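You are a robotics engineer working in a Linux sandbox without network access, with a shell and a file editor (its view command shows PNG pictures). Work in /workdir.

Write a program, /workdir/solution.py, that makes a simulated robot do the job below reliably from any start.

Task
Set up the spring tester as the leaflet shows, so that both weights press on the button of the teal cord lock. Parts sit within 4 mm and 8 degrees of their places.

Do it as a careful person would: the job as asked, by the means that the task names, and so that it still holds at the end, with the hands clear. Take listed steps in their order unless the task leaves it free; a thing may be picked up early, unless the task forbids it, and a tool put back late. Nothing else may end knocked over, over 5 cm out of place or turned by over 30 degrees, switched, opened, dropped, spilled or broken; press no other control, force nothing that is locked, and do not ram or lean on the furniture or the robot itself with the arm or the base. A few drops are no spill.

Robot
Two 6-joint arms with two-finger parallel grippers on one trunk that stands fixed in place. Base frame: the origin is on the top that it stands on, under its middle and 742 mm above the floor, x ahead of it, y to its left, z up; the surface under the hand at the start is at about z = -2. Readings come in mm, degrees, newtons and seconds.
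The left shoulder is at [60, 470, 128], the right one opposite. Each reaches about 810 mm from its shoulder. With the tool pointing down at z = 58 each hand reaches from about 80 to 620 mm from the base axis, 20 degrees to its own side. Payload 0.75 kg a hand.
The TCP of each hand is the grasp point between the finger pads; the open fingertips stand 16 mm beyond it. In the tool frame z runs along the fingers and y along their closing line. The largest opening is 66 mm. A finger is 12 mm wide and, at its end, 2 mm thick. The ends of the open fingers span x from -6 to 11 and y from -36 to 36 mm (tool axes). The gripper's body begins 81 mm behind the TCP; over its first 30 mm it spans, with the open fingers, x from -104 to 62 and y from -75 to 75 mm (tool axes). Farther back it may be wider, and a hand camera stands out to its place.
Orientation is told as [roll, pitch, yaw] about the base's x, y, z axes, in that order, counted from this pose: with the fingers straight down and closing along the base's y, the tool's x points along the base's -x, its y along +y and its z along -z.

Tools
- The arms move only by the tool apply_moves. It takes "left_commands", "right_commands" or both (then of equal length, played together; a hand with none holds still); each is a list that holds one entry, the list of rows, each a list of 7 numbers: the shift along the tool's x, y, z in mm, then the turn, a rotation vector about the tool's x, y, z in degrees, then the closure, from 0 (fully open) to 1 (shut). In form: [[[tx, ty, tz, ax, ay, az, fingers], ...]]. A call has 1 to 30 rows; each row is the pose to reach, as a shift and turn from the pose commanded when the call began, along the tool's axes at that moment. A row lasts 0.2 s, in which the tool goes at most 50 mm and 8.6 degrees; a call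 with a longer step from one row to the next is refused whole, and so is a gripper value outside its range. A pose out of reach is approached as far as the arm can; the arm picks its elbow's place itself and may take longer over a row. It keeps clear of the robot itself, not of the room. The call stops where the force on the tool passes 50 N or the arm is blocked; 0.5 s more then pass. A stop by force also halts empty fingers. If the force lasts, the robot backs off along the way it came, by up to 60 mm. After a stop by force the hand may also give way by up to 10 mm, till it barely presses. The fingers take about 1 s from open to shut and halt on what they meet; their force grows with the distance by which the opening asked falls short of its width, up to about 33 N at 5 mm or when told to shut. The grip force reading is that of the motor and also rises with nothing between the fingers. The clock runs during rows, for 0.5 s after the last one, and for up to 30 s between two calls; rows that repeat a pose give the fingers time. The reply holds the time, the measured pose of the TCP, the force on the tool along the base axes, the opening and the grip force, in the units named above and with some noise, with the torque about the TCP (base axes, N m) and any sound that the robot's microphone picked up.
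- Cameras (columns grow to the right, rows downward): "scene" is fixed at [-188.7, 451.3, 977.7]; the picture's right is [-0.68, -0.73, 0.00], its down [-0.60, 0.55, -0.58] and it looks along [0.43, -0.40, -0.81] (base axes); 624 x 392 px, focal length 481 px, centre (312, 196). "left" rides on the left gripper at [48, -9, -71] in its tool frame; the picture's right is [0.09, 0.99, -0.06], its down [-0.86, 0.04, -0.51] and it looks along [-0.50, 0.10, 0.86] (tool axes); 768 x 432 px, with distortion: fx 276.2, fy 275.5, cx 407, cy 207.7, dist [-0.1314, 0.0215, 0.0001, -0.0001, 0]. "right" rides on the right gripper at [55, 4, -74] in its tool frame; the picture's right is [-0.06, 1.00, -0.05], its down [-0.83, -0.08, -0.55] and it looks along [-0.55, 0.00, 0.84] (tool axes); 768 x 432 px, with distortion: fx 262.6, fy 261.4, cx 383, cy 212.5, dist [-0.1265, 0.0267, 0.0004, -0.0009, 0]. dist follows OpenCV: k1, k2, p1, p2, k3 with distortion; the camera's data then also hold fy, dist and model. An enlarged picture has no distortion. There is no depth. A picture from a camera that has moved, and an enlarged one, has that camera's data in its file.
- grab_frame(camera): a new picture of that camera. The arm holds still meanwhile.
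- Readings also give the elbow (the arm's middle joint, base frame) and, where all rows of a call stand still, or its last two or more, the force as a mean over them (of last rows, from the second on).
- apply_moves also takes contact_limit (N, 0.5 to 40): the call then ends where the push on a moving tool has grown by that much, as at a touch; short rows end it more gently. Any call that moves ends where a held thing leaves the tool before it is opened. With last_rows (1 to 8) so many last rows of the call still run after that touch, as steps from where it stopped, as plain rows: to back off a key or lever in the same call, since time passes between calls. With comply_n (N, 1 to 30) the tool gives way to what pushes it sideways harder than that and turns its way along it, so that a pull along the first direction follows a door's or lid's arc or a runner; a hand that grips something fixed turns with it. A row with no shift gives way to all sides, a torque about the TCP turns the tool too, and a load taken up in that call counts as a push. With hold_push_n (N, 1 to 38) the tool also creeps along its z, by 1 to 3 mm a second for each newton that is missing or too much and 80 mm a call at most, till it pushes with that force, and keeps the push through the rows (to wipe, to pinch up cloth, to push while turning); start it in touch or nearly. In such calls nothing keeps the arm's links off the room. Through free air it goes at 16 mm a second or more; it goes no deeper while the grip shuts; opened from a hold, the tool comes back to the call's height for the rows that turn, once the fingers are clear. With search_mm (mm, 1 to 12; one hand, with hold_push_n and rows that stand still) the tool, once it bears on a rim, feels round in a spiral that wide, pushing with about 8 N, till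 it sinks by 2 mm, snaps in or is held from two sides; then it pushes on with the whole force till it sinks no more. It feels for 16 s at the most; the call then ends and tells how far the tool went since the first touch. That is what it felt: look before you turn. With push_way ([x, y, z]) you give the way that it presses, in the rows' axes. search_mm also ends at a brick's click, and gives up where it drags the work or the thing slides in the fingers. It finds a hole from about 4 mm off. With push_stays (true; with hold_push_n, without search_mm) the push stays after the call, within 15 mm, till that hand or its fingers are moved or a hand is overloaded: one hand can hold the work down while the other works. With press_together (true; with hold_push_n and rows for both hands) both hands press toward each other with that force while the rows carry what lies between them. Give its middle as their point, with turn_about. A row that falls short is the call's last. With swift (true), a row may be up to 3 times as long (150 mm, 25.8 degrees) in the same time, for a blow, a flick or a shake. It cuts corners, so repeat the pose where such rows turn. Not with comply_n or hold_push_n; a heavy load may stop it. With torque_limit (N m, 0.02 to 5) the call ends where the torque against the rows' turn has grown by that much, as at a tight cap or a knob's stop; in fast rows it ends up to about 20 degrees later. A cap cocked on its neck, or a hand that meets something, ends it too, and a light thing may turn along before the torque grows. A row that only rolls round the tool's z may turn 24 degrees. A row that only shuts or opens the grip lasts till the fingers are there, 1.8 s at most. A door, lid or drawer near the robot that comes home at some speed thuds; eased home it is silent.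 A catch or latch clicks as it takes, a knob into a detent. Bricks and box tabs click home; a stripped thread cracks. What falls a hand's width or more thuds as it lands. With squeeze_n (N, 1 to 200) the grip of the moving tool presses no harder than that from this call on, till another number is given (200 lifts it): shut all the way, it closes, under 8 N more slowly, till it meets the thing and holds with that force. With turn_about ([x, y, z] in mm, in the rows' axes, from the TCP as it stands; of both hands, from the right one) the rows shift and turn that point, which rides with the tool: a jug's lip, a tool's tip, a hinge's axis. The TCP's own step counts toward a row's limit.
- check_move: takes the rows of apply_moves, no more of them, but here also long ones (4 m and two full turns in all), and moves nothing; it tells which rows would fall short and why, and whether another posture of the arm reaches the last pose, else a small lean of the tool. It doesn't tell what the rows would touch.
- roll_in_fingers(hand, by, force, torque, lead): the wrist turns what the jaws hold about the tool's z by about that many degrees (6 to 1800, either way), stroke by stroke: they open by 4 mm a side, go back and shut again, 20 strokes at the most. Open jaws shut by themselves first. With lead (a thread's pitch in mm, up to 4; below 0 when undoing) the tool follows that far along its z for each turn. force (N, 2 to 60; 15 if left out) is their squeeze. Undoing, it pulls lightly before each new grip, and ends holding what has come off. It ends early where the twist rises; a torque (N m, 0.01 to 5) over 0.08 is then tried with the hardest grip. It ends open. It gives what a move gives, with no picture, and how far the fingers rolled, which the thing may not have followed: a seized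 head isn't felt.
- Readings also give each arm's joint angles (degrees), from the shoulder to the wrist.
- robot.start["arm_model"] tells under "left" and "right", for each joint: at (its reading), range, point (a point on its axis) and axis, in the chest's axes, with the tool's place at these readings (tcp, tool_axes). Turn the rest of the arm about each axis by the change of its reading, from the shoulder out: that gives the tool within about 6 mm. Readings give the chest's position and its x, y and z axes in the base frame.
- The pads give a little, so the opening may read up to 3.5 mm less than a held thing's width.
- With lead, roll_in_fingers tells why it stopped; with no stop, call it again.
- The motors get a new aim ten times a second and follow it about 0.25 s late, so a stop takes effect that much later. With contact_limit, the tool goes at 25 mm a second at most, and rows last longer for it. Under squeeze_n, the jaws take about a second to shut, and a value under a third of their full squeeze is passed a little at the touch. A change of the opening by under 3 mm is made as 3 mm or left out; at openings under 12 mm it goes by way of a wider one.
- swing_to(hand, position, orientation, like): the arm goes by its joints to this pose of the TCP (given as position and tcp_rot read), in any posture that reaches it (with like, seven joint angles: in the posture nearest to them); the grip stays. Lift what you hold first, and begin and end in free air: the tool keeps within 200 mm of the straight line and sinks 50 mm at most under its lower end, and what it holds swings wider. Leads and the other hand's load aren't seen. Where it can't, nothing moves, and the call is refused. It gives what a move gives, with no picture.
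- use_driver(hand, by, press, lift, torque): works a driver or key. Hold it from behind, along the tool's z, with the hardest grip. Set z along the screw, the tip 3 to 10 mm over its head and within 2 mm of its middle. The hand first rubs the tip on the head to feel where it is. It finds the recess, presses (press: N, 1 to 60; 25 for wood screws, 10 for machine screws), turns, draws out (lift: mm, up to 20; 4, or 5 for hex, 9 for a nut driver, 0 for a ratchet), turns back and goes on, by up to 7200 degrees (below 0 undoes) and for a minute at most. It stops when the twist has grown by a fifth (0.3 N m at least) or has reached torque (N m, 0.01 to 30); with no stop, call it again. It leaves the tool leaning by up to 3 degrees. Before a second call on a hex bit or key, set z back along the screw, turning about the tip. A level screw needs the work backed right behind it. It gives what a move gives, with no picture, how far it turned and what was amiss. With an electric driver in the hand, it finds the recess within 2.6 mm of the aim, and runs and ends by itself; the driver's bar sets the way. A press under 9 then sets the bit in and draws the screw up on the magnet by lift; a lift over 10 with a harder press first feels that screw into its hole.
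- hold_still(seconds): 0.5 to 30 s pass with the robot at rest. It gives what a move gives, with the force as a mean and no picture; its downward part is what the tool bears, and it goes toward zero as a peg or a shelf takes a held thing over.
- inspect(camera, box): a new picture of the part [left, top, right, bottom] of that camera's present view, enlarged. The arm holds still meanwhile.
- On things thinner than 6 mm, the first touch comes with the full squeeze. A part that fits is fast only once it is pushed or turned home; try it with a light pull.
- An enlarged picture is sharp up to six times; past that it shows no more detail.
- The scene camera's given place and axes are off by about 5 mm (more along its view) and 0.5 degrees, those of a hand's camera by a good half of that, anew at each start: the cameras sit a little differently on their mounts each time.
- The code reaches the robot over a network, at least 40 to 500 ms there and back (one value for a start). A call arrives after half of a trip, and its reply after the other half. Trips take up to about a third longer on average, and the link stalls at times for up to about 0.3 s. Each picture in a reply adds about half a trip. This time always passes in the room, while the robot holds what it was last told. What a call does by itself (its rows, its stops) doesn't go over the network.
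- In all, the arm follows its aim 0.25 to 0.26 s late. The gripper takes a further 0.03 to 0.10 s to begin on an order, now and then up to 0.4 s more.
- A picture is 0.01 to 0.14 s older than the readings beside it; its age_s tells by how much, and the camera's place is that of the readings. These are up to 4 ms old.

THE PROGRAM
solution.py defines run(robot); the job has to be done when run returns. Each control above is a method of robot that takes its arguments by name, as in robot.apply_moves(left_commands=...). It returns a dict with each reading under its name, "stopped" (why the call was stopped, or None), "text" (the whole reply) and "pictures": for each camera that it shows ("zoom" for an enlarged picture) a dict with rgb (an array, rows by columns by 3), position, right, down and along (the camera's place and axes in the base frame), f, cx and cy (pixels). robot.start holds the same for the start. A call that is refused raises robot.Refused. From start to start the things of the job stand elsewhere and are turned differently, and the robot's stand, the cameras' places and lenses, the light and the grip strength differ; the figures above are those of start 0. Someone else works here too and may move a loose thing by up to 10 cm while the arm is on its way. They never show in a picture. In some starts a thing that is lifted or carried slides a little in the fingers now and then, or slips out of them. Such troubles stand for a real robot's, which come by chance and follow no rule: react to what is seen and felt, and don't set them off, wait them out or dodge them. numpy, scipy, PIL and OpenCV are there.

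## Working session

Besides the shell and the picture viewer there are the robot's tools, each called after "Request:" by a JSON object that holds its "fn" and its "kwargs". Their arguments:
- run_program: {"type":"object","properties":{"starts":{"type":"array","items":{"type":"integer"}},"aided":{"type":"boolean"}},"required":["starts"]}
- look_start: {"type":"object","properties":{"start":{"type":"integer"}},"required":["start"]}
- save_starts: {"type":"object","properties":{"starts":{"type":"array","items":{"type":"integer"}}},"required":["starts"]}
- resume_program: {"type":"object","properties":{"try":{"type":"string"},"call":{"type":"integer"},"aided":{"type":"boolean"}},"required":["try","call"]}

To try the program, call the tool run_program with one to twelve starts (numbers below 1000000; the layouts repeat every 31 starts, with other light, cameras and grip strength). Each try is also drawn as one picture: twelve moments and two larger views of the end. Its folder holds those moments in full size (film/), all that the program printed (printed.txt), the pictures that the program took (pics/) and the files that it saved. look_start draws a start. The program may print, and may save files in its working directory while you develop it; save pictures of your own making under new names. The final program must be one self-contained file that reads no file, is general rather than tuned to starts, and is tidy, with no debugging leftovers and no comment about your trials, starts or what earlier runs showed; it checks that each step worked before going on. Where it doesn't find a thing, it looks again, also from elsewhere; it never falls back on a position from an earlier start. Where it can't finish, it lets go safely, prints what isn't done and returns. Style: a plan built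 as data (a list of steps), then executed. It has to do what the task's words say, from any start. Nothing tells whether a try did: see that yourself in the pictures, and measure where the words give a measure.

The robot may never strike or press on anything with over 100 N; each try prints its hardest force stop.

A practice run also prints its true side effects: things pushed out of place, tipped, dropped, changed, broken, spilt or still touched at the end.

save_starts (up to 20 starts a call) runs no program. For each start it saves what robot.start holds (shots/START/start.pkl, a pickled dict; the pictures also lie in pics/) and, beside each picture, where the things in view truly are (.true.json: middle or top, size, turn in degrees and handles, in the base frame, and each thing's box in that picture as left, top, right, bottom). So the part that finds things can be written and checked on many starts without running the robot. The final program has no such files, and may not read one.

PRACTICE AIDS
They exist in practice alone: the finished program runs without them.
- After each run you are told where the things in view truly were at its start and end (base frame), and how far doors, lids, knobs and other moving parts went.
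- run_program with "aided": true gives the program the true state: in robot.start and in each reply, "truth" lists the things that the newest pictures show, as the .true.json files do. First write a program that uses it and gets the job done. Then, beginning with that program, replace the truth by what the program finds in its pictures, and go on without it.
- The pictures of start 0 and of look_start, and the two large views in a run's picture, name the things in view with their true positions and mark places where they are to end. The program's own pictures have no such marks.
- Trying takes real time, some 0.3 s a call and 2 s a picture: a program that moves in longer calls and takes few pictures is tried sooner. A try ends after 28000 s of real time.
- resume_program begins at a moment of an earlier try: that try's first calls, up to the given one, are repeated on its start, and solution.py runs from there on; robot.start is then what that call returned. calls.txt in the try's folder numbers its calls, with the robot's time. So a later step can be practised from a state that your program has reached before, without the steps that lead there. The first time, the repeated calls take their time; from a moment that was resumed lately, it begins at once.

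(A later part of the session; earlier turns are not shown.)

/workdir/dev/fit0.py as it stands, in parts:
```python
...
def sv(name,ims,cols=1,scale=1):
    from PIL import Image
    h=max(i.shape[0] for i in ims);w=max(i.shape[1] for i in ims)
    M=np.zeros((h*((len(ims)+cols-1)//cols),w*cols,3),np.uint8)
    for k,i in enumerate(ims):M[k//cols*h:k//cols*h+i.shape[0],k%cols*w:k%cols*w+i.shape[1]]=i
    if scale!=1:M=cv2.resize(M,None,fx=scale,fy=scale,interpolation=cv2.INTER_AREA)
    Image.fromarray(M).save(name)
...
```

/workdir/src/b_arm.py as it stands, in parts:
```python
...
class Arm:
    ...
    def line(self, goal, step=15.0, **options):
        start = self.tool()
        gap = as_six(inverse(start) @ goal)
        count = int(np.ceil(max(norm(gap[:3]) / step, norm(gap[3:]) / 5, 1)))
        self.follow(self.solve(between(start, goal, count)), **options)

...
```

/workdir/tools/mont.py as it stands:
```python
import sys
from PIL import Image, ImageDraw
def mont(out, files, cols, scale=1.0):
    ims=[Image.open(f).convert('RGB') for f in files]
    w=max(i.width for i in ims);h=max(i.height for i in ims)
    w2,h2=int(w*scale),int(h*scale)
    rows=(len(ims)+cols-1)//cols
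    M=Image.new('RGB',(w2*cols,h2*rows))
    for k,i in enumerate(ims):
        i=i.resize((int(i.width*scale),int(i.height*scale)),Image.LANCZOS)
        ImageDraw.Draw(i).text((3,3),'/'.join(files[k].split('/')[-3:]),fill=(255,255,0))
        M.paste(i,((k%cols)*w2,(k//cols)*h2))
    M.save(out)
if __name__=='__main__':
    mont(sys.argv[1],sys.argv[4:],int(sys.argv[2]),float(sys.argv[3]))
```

View /workdir/v/a.png

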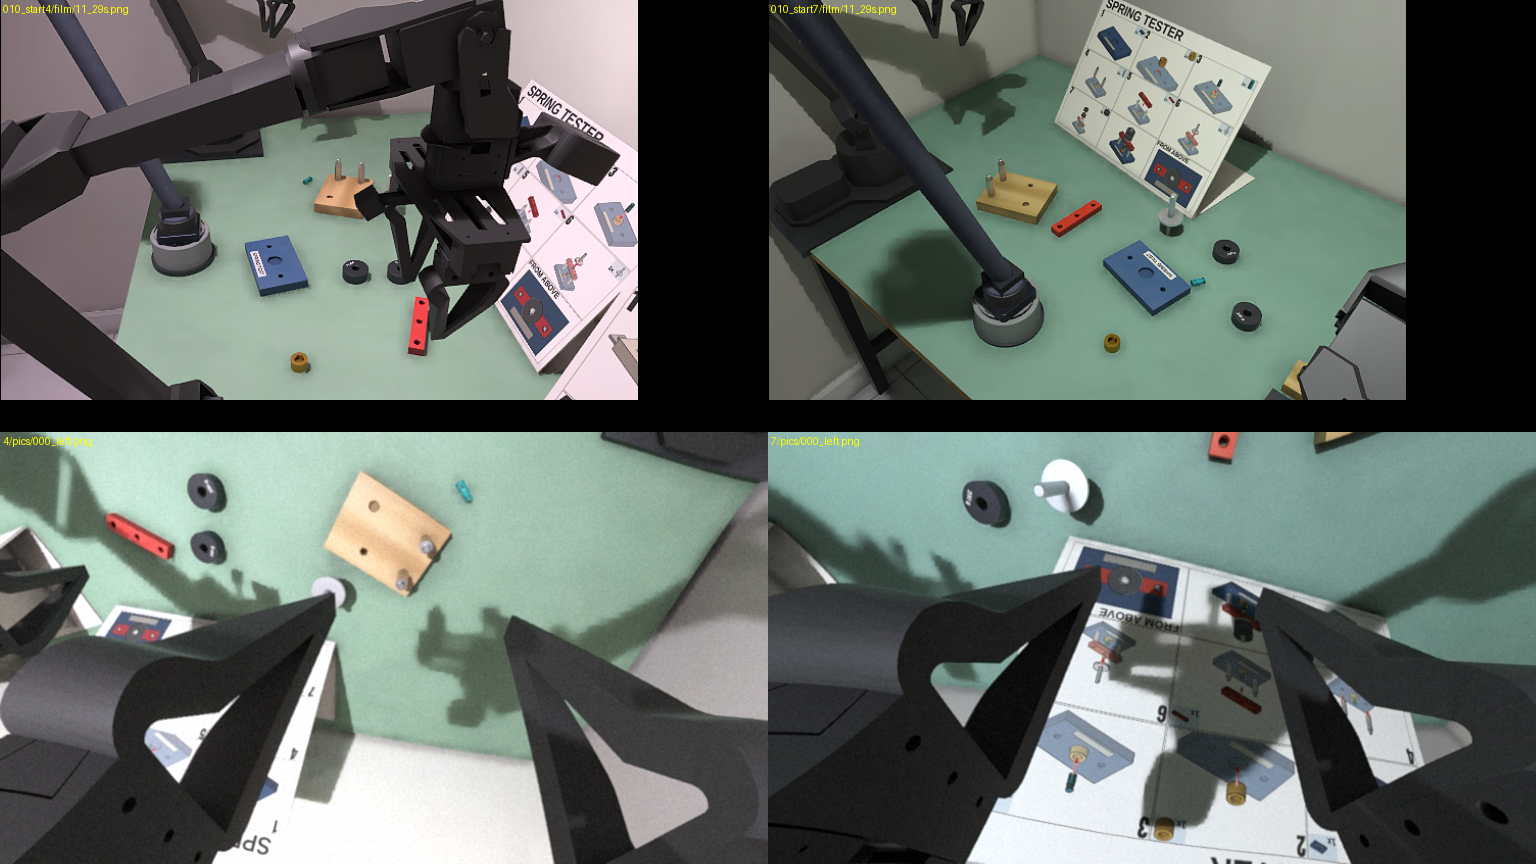

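```bash
cd /workdir && cat > dev/t9.py <<'E'
import pickle,numpy as np,cv2,json,sys
sys.path.insert(0,'dev')
from fit0 import sv
def proj(p,X):
    X=X-p['position'];z=X@p['along'];x=X@p['right']/z;y=X@p['down']/z
    r=x*x+y*y;ok=(z>0)&(r<4)
    if p.get('dist') is not None:
        k1,k2,p1,p2,k3=p['dist'];g=1+k1*r+k2*r*r+k3*r**3
        x,y=x*g+2*p1*x*y+p2*(r+2*x*x),y*g+p1*(r+2*y*y)+2*p2*x*y
    return np.where(ok,p['cx']+p['f']*x,-9).astype('f4'),np.where(ok,p['cy']+p.get('fy',p['f'])*y,-9).astype('f4')
R=4.
xs=np.arange(900,-300,-R);ys=np.arange(900,-400,-R)
Yg,Xg=np.meshgrid(ys,xs);P=np.dstack([Xg,Yg,0*Xg-5])
ims=[]
for n in range(20):
    s=pickle.load(open(f'shots/{n}/start.pkl','rb'))
    best=None
    for c in('scene','right','left'):
        p=s['pictures'][c];im=cv2.remap(np.ascontiguousarray(p['rgb']),*proj(p,P),cv2.INTER_LINEAR)
        f=im.astype(float);sc=(f[...,1]-f[...,0])+.05*f[...,1]
        if best is None:best=im;bs=sc
        else:m=sc>bs;best[m]=im[m];bs=np.maximum(bs,sc)
    for g in range(-200,900,200):
        cv2.line(best,(int((900-g)/R),0),(int((900-g)/R),999),(255,255,0) if g==600 else (90,90,90));cv2.line(best,(0,int((900-g)/R)),(999,int((900-g)/R)),(90,90,90))
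    cv2.circle(best,(int(430/R),int(840/R)),4,(255,0,0),-1)
    cv2.putText(best,str(n),(5,20),0,.7,(255,255,255),2)
    ims.append(best)
    t=json.load(open(f'shots/{n}/pics/000_scene.true.json'))
    T={}
    for c in('scene','left','right'):
        t=json.load(open(f'shots/{n}/pics/000_{c}.true.json'))
        t=t if isinstance(t,list) else t['things']
        for x in t:
            if x['name'] in('leaflet',):T[tuple(x['centre'])]=x.get('yaw')
    print(n,T)
sv('v/a.png',ims,5)
E
python3 dev/t9.py
```

```text
0 {(484.0, -556.0, 131.0): -97.0}
1 {(607.0, 73.0, 128.0): -94.0}
2 {(607.0, 55.0, 129.0): -91.0}
3 {(547.0, 4.0, 125.0): -102.0}
4 {(587.0, -131.0, 124.0): -90.0}
5 {(509.0, 201.0, 125.0): -78.0}
6 {(555.0, 71.0, 130.0): -83.0}
7 {(497.0, 111.0, 129.0): -98.0}
8 {(477.0, 259.0, 128.0): -71.0, (614.0, -492.0, 128.0): -98.0}
9 {(568.0, 66.0, 129.0): -90.0}
10 {(589.0, 133.0, 129.0): -93.0}
11 {(560.0, -102.0, 131.0): -98.0}
12 {(539.0, 19.0, 124.0): -83.0}
13 {(502.0, 91.0, 128.0): -78.0}
14 {(538.0, 110.0, 123.0): -95.0}
15 {(609.0, 54.0, 127.0): -91.0}
16 {(496.0, 13.0, 126.0): -83.0}
17 {(558.0, -166.0, 127.0): -97.0}
18 {(579.0, 119.0, 131.0): -102.0}
19 {(586.0, -62.0, 124.0): -82.0}
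```

View /workdir/v/a.png

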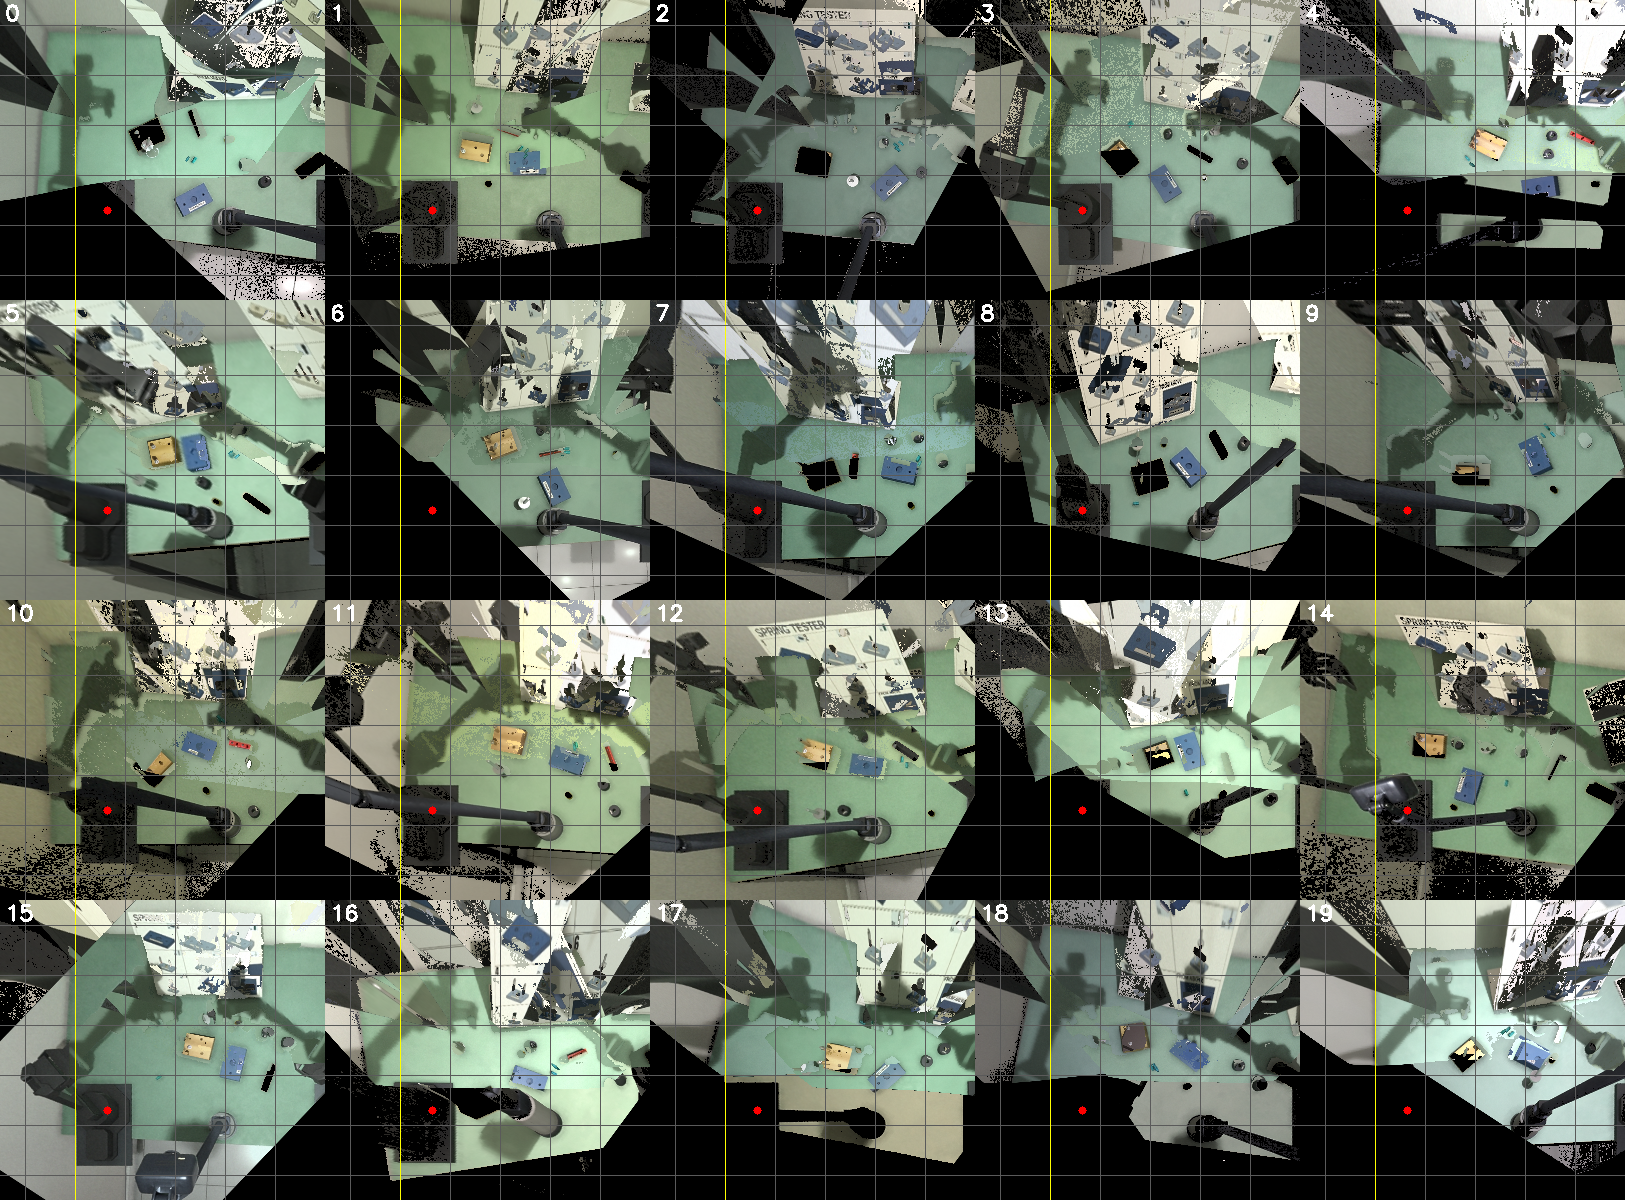

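```bash
cd /workdir && cat > dev/t10.py <<'E'
import pickle,numpy as np,cv2,sys
sys.path.insert(0,'dev')
from fit0 import sv
ims=[]
for n in (0,2,5,9):
    d=pickle.load(open(f'runs/010_start{n}/log.pkl','rb'))
    for k in (3,6,9,24):
        ims.append(d['log'][k]['pic']['rgb'])
    print([round(d['log'][k]['pic']['f']) for k in (0,1,2,15,16)])
print(d['log'][0]['truth'][:3]); print(d['log'][0]['pic'].keys())
sv('v/a.png',ims,4,.55)
E
python3 dev/t10.py
```

```text
[222, 398, 398, 225, 407]
[234, 413, 414, 245, 442]
[242, 432, 430, 248, 439]
[213, 372, 369, 215, 374]
[{'name': 'tester base', 'centre': [254.0, -49.0, 6.0], 'size': [130.0, 80.0, 18.0], 'yaw': -156.0, 'tilt': 0, 'foot_top_z': [-3.0, 15.0]}, {'name': 'brass nest', 'centre': [125.0, -118.0, 5.0], 'size': [24.0, 24.0, 16.0], 'yaw': 117.0, 'tilt': 0, 'foot_top_z': [-3.0, 13.0]}, {'name': 'cord lock', 'centre': [375.0, -88.0, 2.0], 'size': [11.0, 11.0, 16.0], 'yaw': 43.0, 'tilt': 90, 'foot_top_z': [-3.0, 8.0]}]
dict_keys(['position', 'right', 'down', 'along', 'f', 'cx', 'cy', 'age_s', 'rgb'])
```

View /workdir/v/a.png

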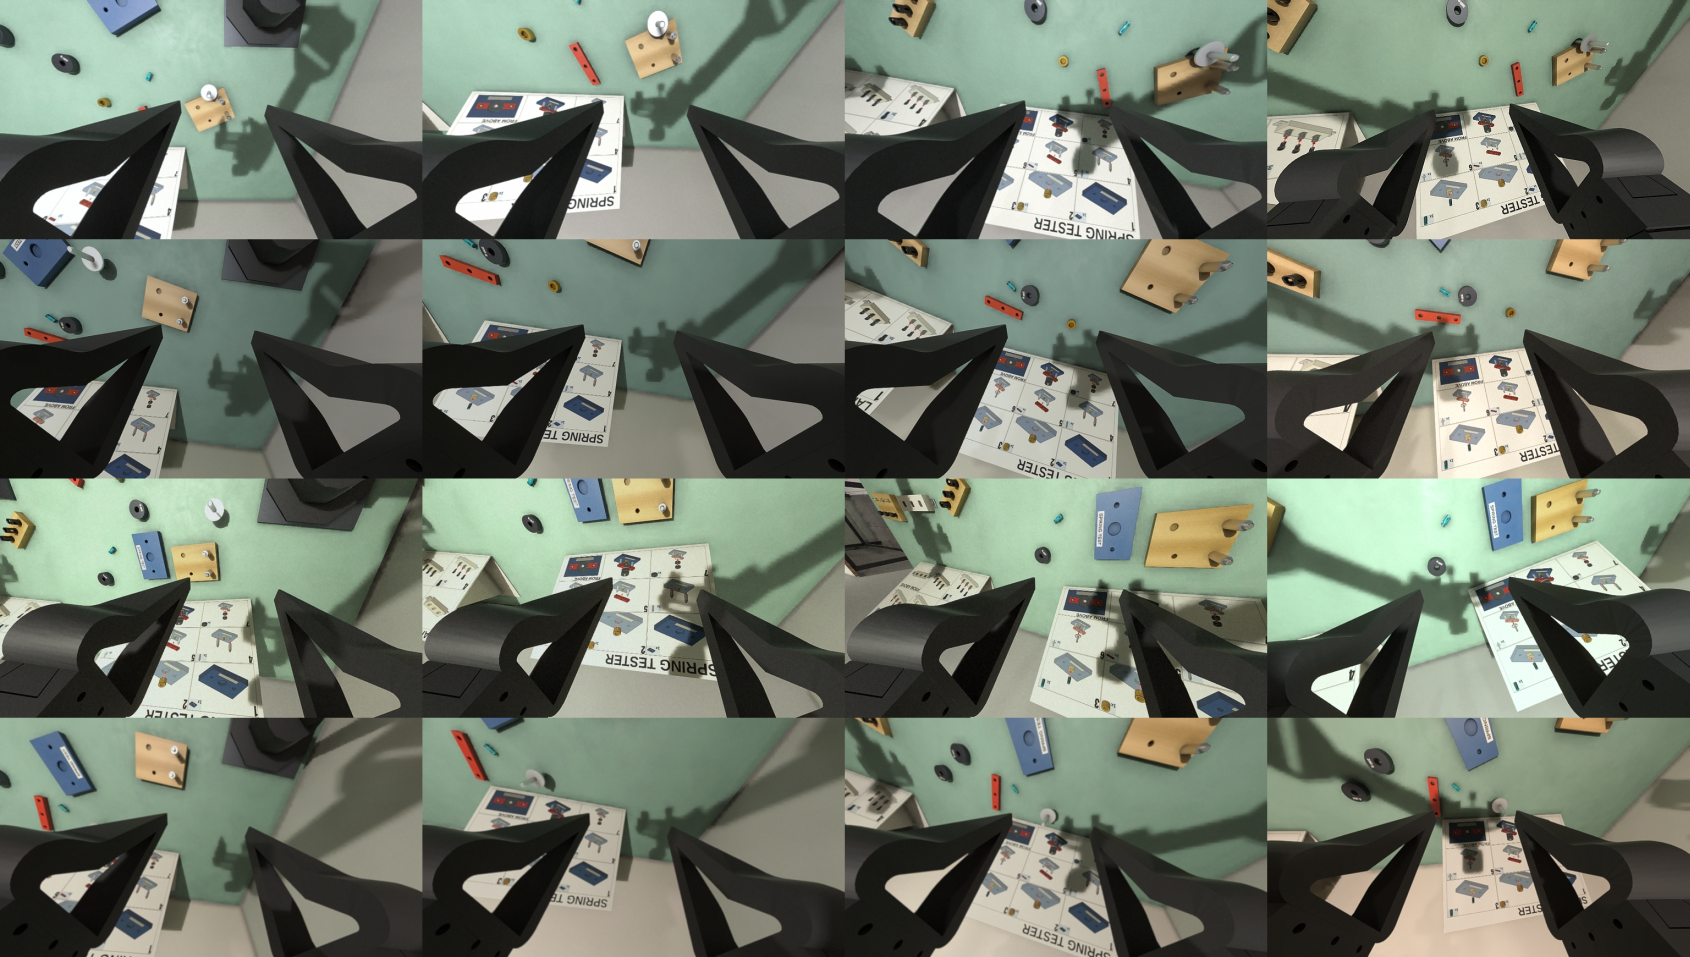

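```bash
cd /workdir && ls runs/004_start1/pics/*.png | tr '\n' ' '; python3 - <<'E'
import pickle,sys
sys.path.insert(0,'dev')
from fit0 import sv
L=pickle.load(open('runs/008_start1/log.pkl','rb'))
print([(i,l['tag'],round(l['pic']['f'])) for i,l in enumerate(L)])
sv('v/a.png',[l['pic']['rgb'] for l in L],4,.52)
E
python3 tools/mont.py v/b.png 4 0.5 runs/004_start1/pics/*zoom.png
```

```text
runs/004_start1/pics/000_left.png runs/004_start1/pics/000_right.png runs/004_start1/pics/000_scene.png runs/004_start1/pics/006_left.png runs/004_start1/pics/007_zoom.png runs/004_start1/pics/009_left.png runs/004_start1/pics/010_zoom.png runs/004_start1/pics/013_left.png runs/004_start1/pics/014_zoom.png runs/004_start1/pics/016_left.png runs/004_start1/pics/017_zoom.png runs/004_start1/pics/022_left.png runs/004_start1/pics/023_zoom.png runs/004_start1/pics/028_left.png runs/004_start1/pics/029_zoom.png runs/004_start1/pics/034_left.png runs/004_start1/pics/035_zoom.png runs/004_start1/pics/040_left.png runs/004_start1/pics/041_zoom.png [(0, 'before', 417), (1, 'shut', 417), (2, 'held', 416), (3, 'side', 702), (4, 'before', 417), (5, 'shut', 417), (6, 'held', 416), (7, 'side', 702), (8, 'before', 417), (9, 'shut', 417), (10, 'held', 416), (11, 'side', 702), (12, 'before', 417), (13, 'shut', 417), (14, 'held', 416), (15, 'side', 702), (16, 'before', 417), (17, 'shut', 417), (18, 'held', 416), (19, 'side', 702)]
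```

View /workdir/v/a.png

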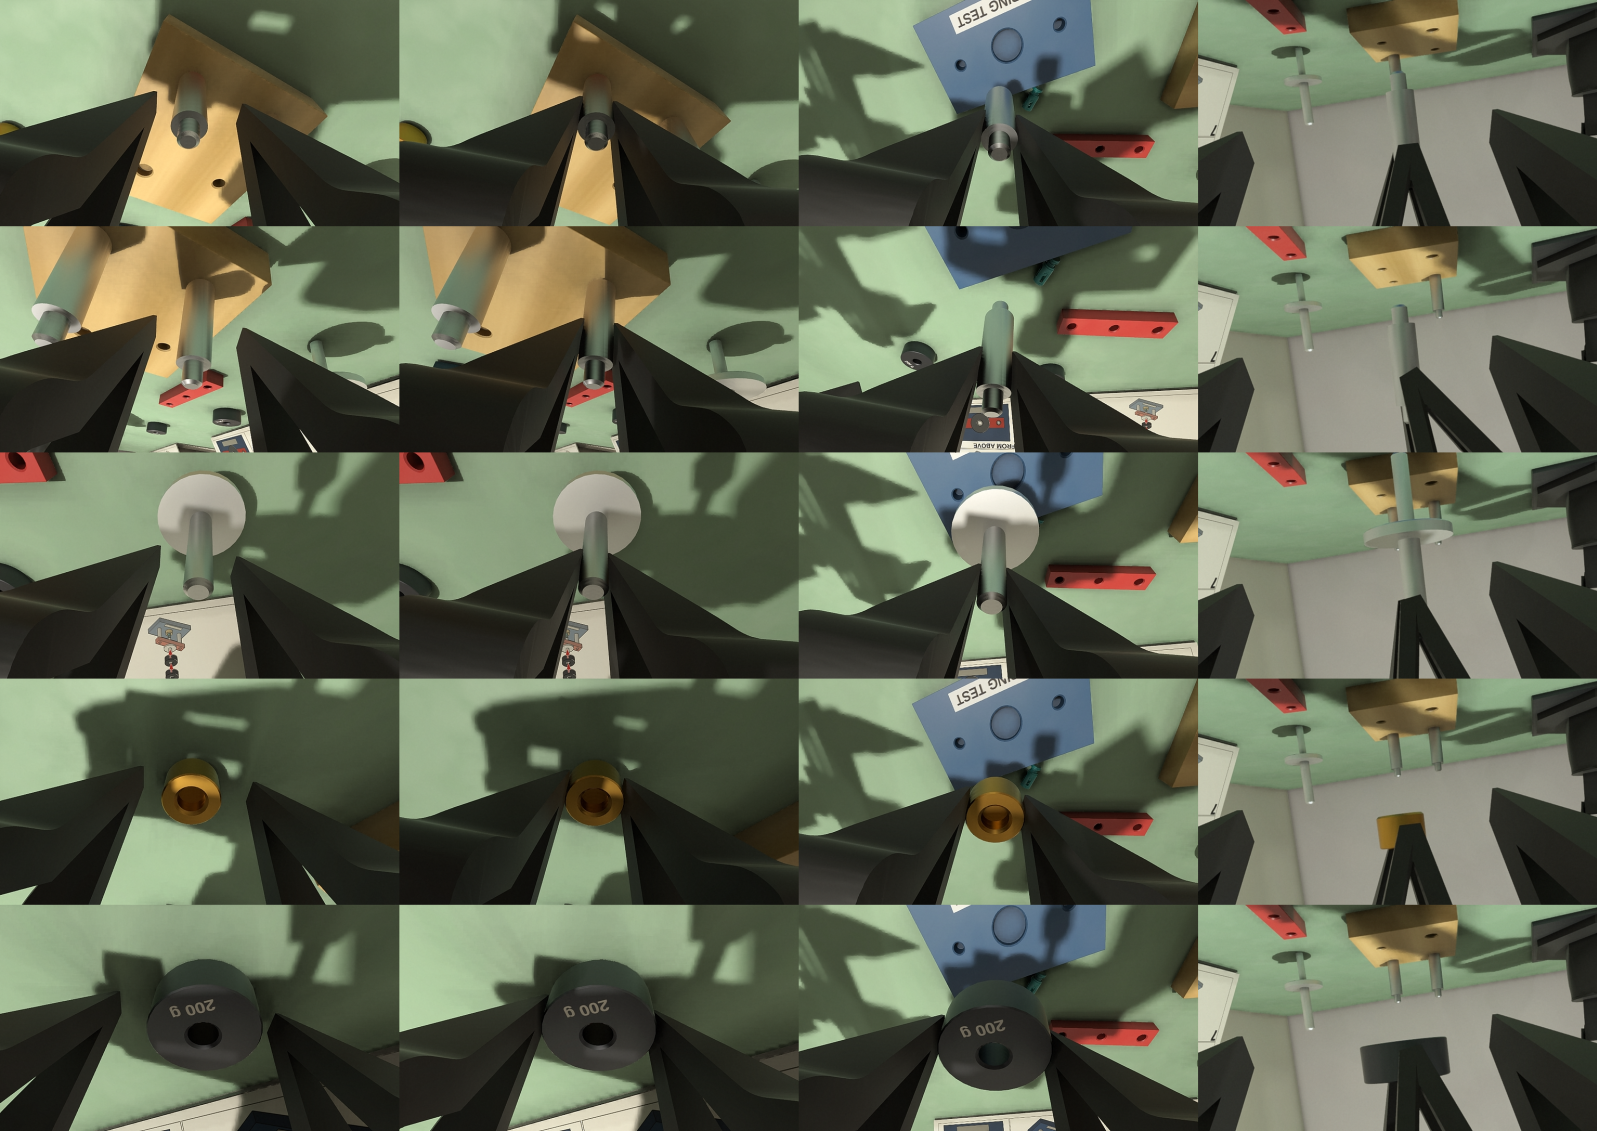

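View /workdir/v/b.png

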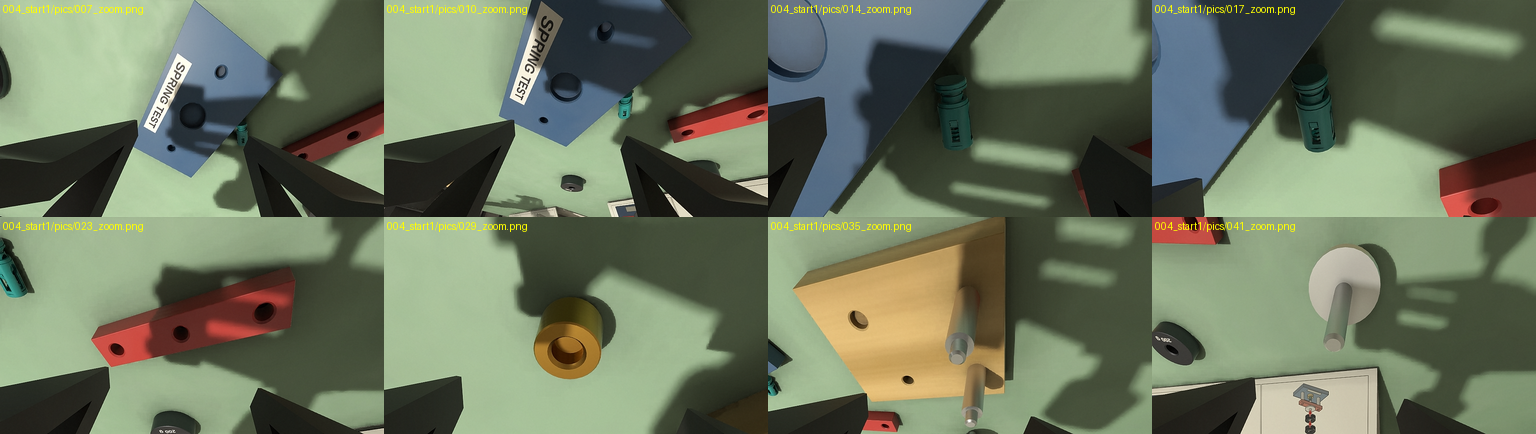

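```bash
cd /workdir && python3 - <<'E'
import pickle,sys,json,cv2,numpy as np
from PIL import Image
sys.path.insert(0,'dev')
from fit0 import sv
def g(f,box):
    a=np.array(Image.open(f).convert('RGB'))[box[1]:box[3],box[0]:box[2]]
    a=(255*(a/255.)**.6).astype('u1')
    return cv2.resize(a,(600,600),interpolation=cv2.INTER_CUBIC)
P='runs/004_start1/pics/'
sv('v/a.png',[g(P+'014_zoom.png',(270,125,470,325)),g(P+'017_zoom.png',(220,115,420,315)),g(P+'029_zoom.png',(268,140,468,340))],3)
# rack-frame post places, and part distance to leaflet foot
for n in range(20):
    T={}
    for c in('scene','left','right'):
        t=json.load(open(f'shots/{n}/pics/000_{c}.true.json'));t=t if isinstance(t,list) else t['things']
        for x in t:T[x['name'],tuple(x.get('centre',()))]=x
    T=list(T.values());r=[x for x in T if x['name']=='tester rack'][0]
    def loc(r,p):
        a=np.radians(r['yaw']);d=np.subtract(p['centre'],r['centre'])
        return round(d[0]*np.cos(a)+d[1]*np.sin(a)),round(-d[0]*np.sin(a)+d[1]*np.cos(a))
    print(n,[loc(r,p) for p in T if p['name'] in('tester post',)],[ (x['centre'],x['yaw']) for x in T if x['name']=='cord lock'],[ {k:v for k,v in x.items() if k in('centre','axis','handle','at','point')} for x in T if 'button' in x['name'] and 'teal' in x['name']])
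E
```

```text
0 [(-42, -24), (-42, 25)] [([250.0, 152.0, 3.0], -35.0)] []
1 [(-42, -24), (-43, 25)] [([289.0, 91.0, 1.0], -42.0)] [{'centre': [280.0, 98.0, 1.0], 'axis': [0.74, -0.67, 0.0]}]
2 [(-42, -25), (-41, 25)] [([322.0, -85.0, 2.0], 53.0)] [{'centre': [315.0, -94.0, 2.0], 'axis': [0.6, 0.8, 0.0]}]
3 [(-41, -26), (-42, 25)] [([408.0, 285.0, -2.0], -40.0)] [{'centre': [399.0, 292.0, -2.0], 'axis': [0.76, -0.65, 0.0]}]
4 [(-41, -25), (-42, 25)] [([251.0, 223.0, -3.0], -136.0)] [{'centre': [260.0, 231.0, -3.0], 'axis': [-0.72, -0.7, 0.0]}]
5 [(-42, -26), (-42, 24)] [([278.0, -55.0, -3.0], 134.0)] [{'centre': [286.0, -64.0, -3.0], 'axis': [-0.69, 0.72, 0.0]}]
6 [(-41, -25), (-42, 25)] [([284.0, -55.0, 17.0], -26.0)] [{'centre': [284.0, -44.0, 17.0], 'axis': [0.01, -1.0, 0.0]}]
7 [(-42, -25), (-43, 25)] [([253.0, -177.0, 2.0], 149.0)] [{'centre': [263.0, -183.0, 2.0], 'axis': [-0.85, 0.52, 0.0]}]
8 [(-42, -25), (-41, 25)] [([91.0, 258.0, 1.0], -89.0)] []
9 [(-41, -25), (-42, 25)] [([375.0, -88.0, 2.0], 43.0)] [{'centre': [367.0, -96.0, 2.0], 'axis': [0.73, 0.68, 0.0]}]
10 [(-42, -25), (-42, 26)] [([411.0, 33.0, 2.0], 45.0)] [{'centre': [403.0, 25.0, 2.0], 'axis': [0.71, 0.71, 0.0]}]
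11 [(-41, -25), (-42, 25)] [([319.0, -101.0, 4.0], -170.0)] [{'centre': [330.0, -99.0, 4.0], 'axis': [-0.98, -0.18, 0.0]}]
12 [(-41, -25), (-41, 25)] [([262.0, -120.0, -3.0], 176.0)] [{'centre': [273.0, -121.0, -3.0], 'axis': [-1.0, 0.07, 0.0]}]
13 [(-42, -25), (-42, 24)] [([114.0, 66.0, 1.0], 24.0)] []
14 [(-42, -24), (-42, 26)] [] []
15 [(-42, -25), (-42, 25)] [([195.0, 252.0, 0.0], -51.0)] [{'centre': [188.0, 261.0, 0.0], 'axis': [0.63, -0.78, 0.0]}]
16 [(-43, -25), (-42, 25)] [([215.0, -42.0, -1.0], -118.0)] [{'centre': [220.0, -32.0, -1.0], 'axis': [-0.46, -0.89, 0.0]}]
17 [(-43, -25), (-42, 25)] [([415.0, 22.0, -1.0], -109.0)] [{'centre': [419.0, 32.0, -1.0], 'axis': [-0.33, -0.94, 0.0]}]
18 [(-42, -25), (-42, 25)] [([250.0, 188.0, 4.0], 30.0)] [{'centre': [240.0, 183.0, 4.0], 'axis': [0.87, 0.5, 0.0]}]
19 [(-42, -25), (-42, 25)] [([377.0, 76.0, -3.0], 130.0)] [{'centre': [385.0, 67.0, -3.0], 'axis': [-0.65, 0.76, 0.0]}]
```

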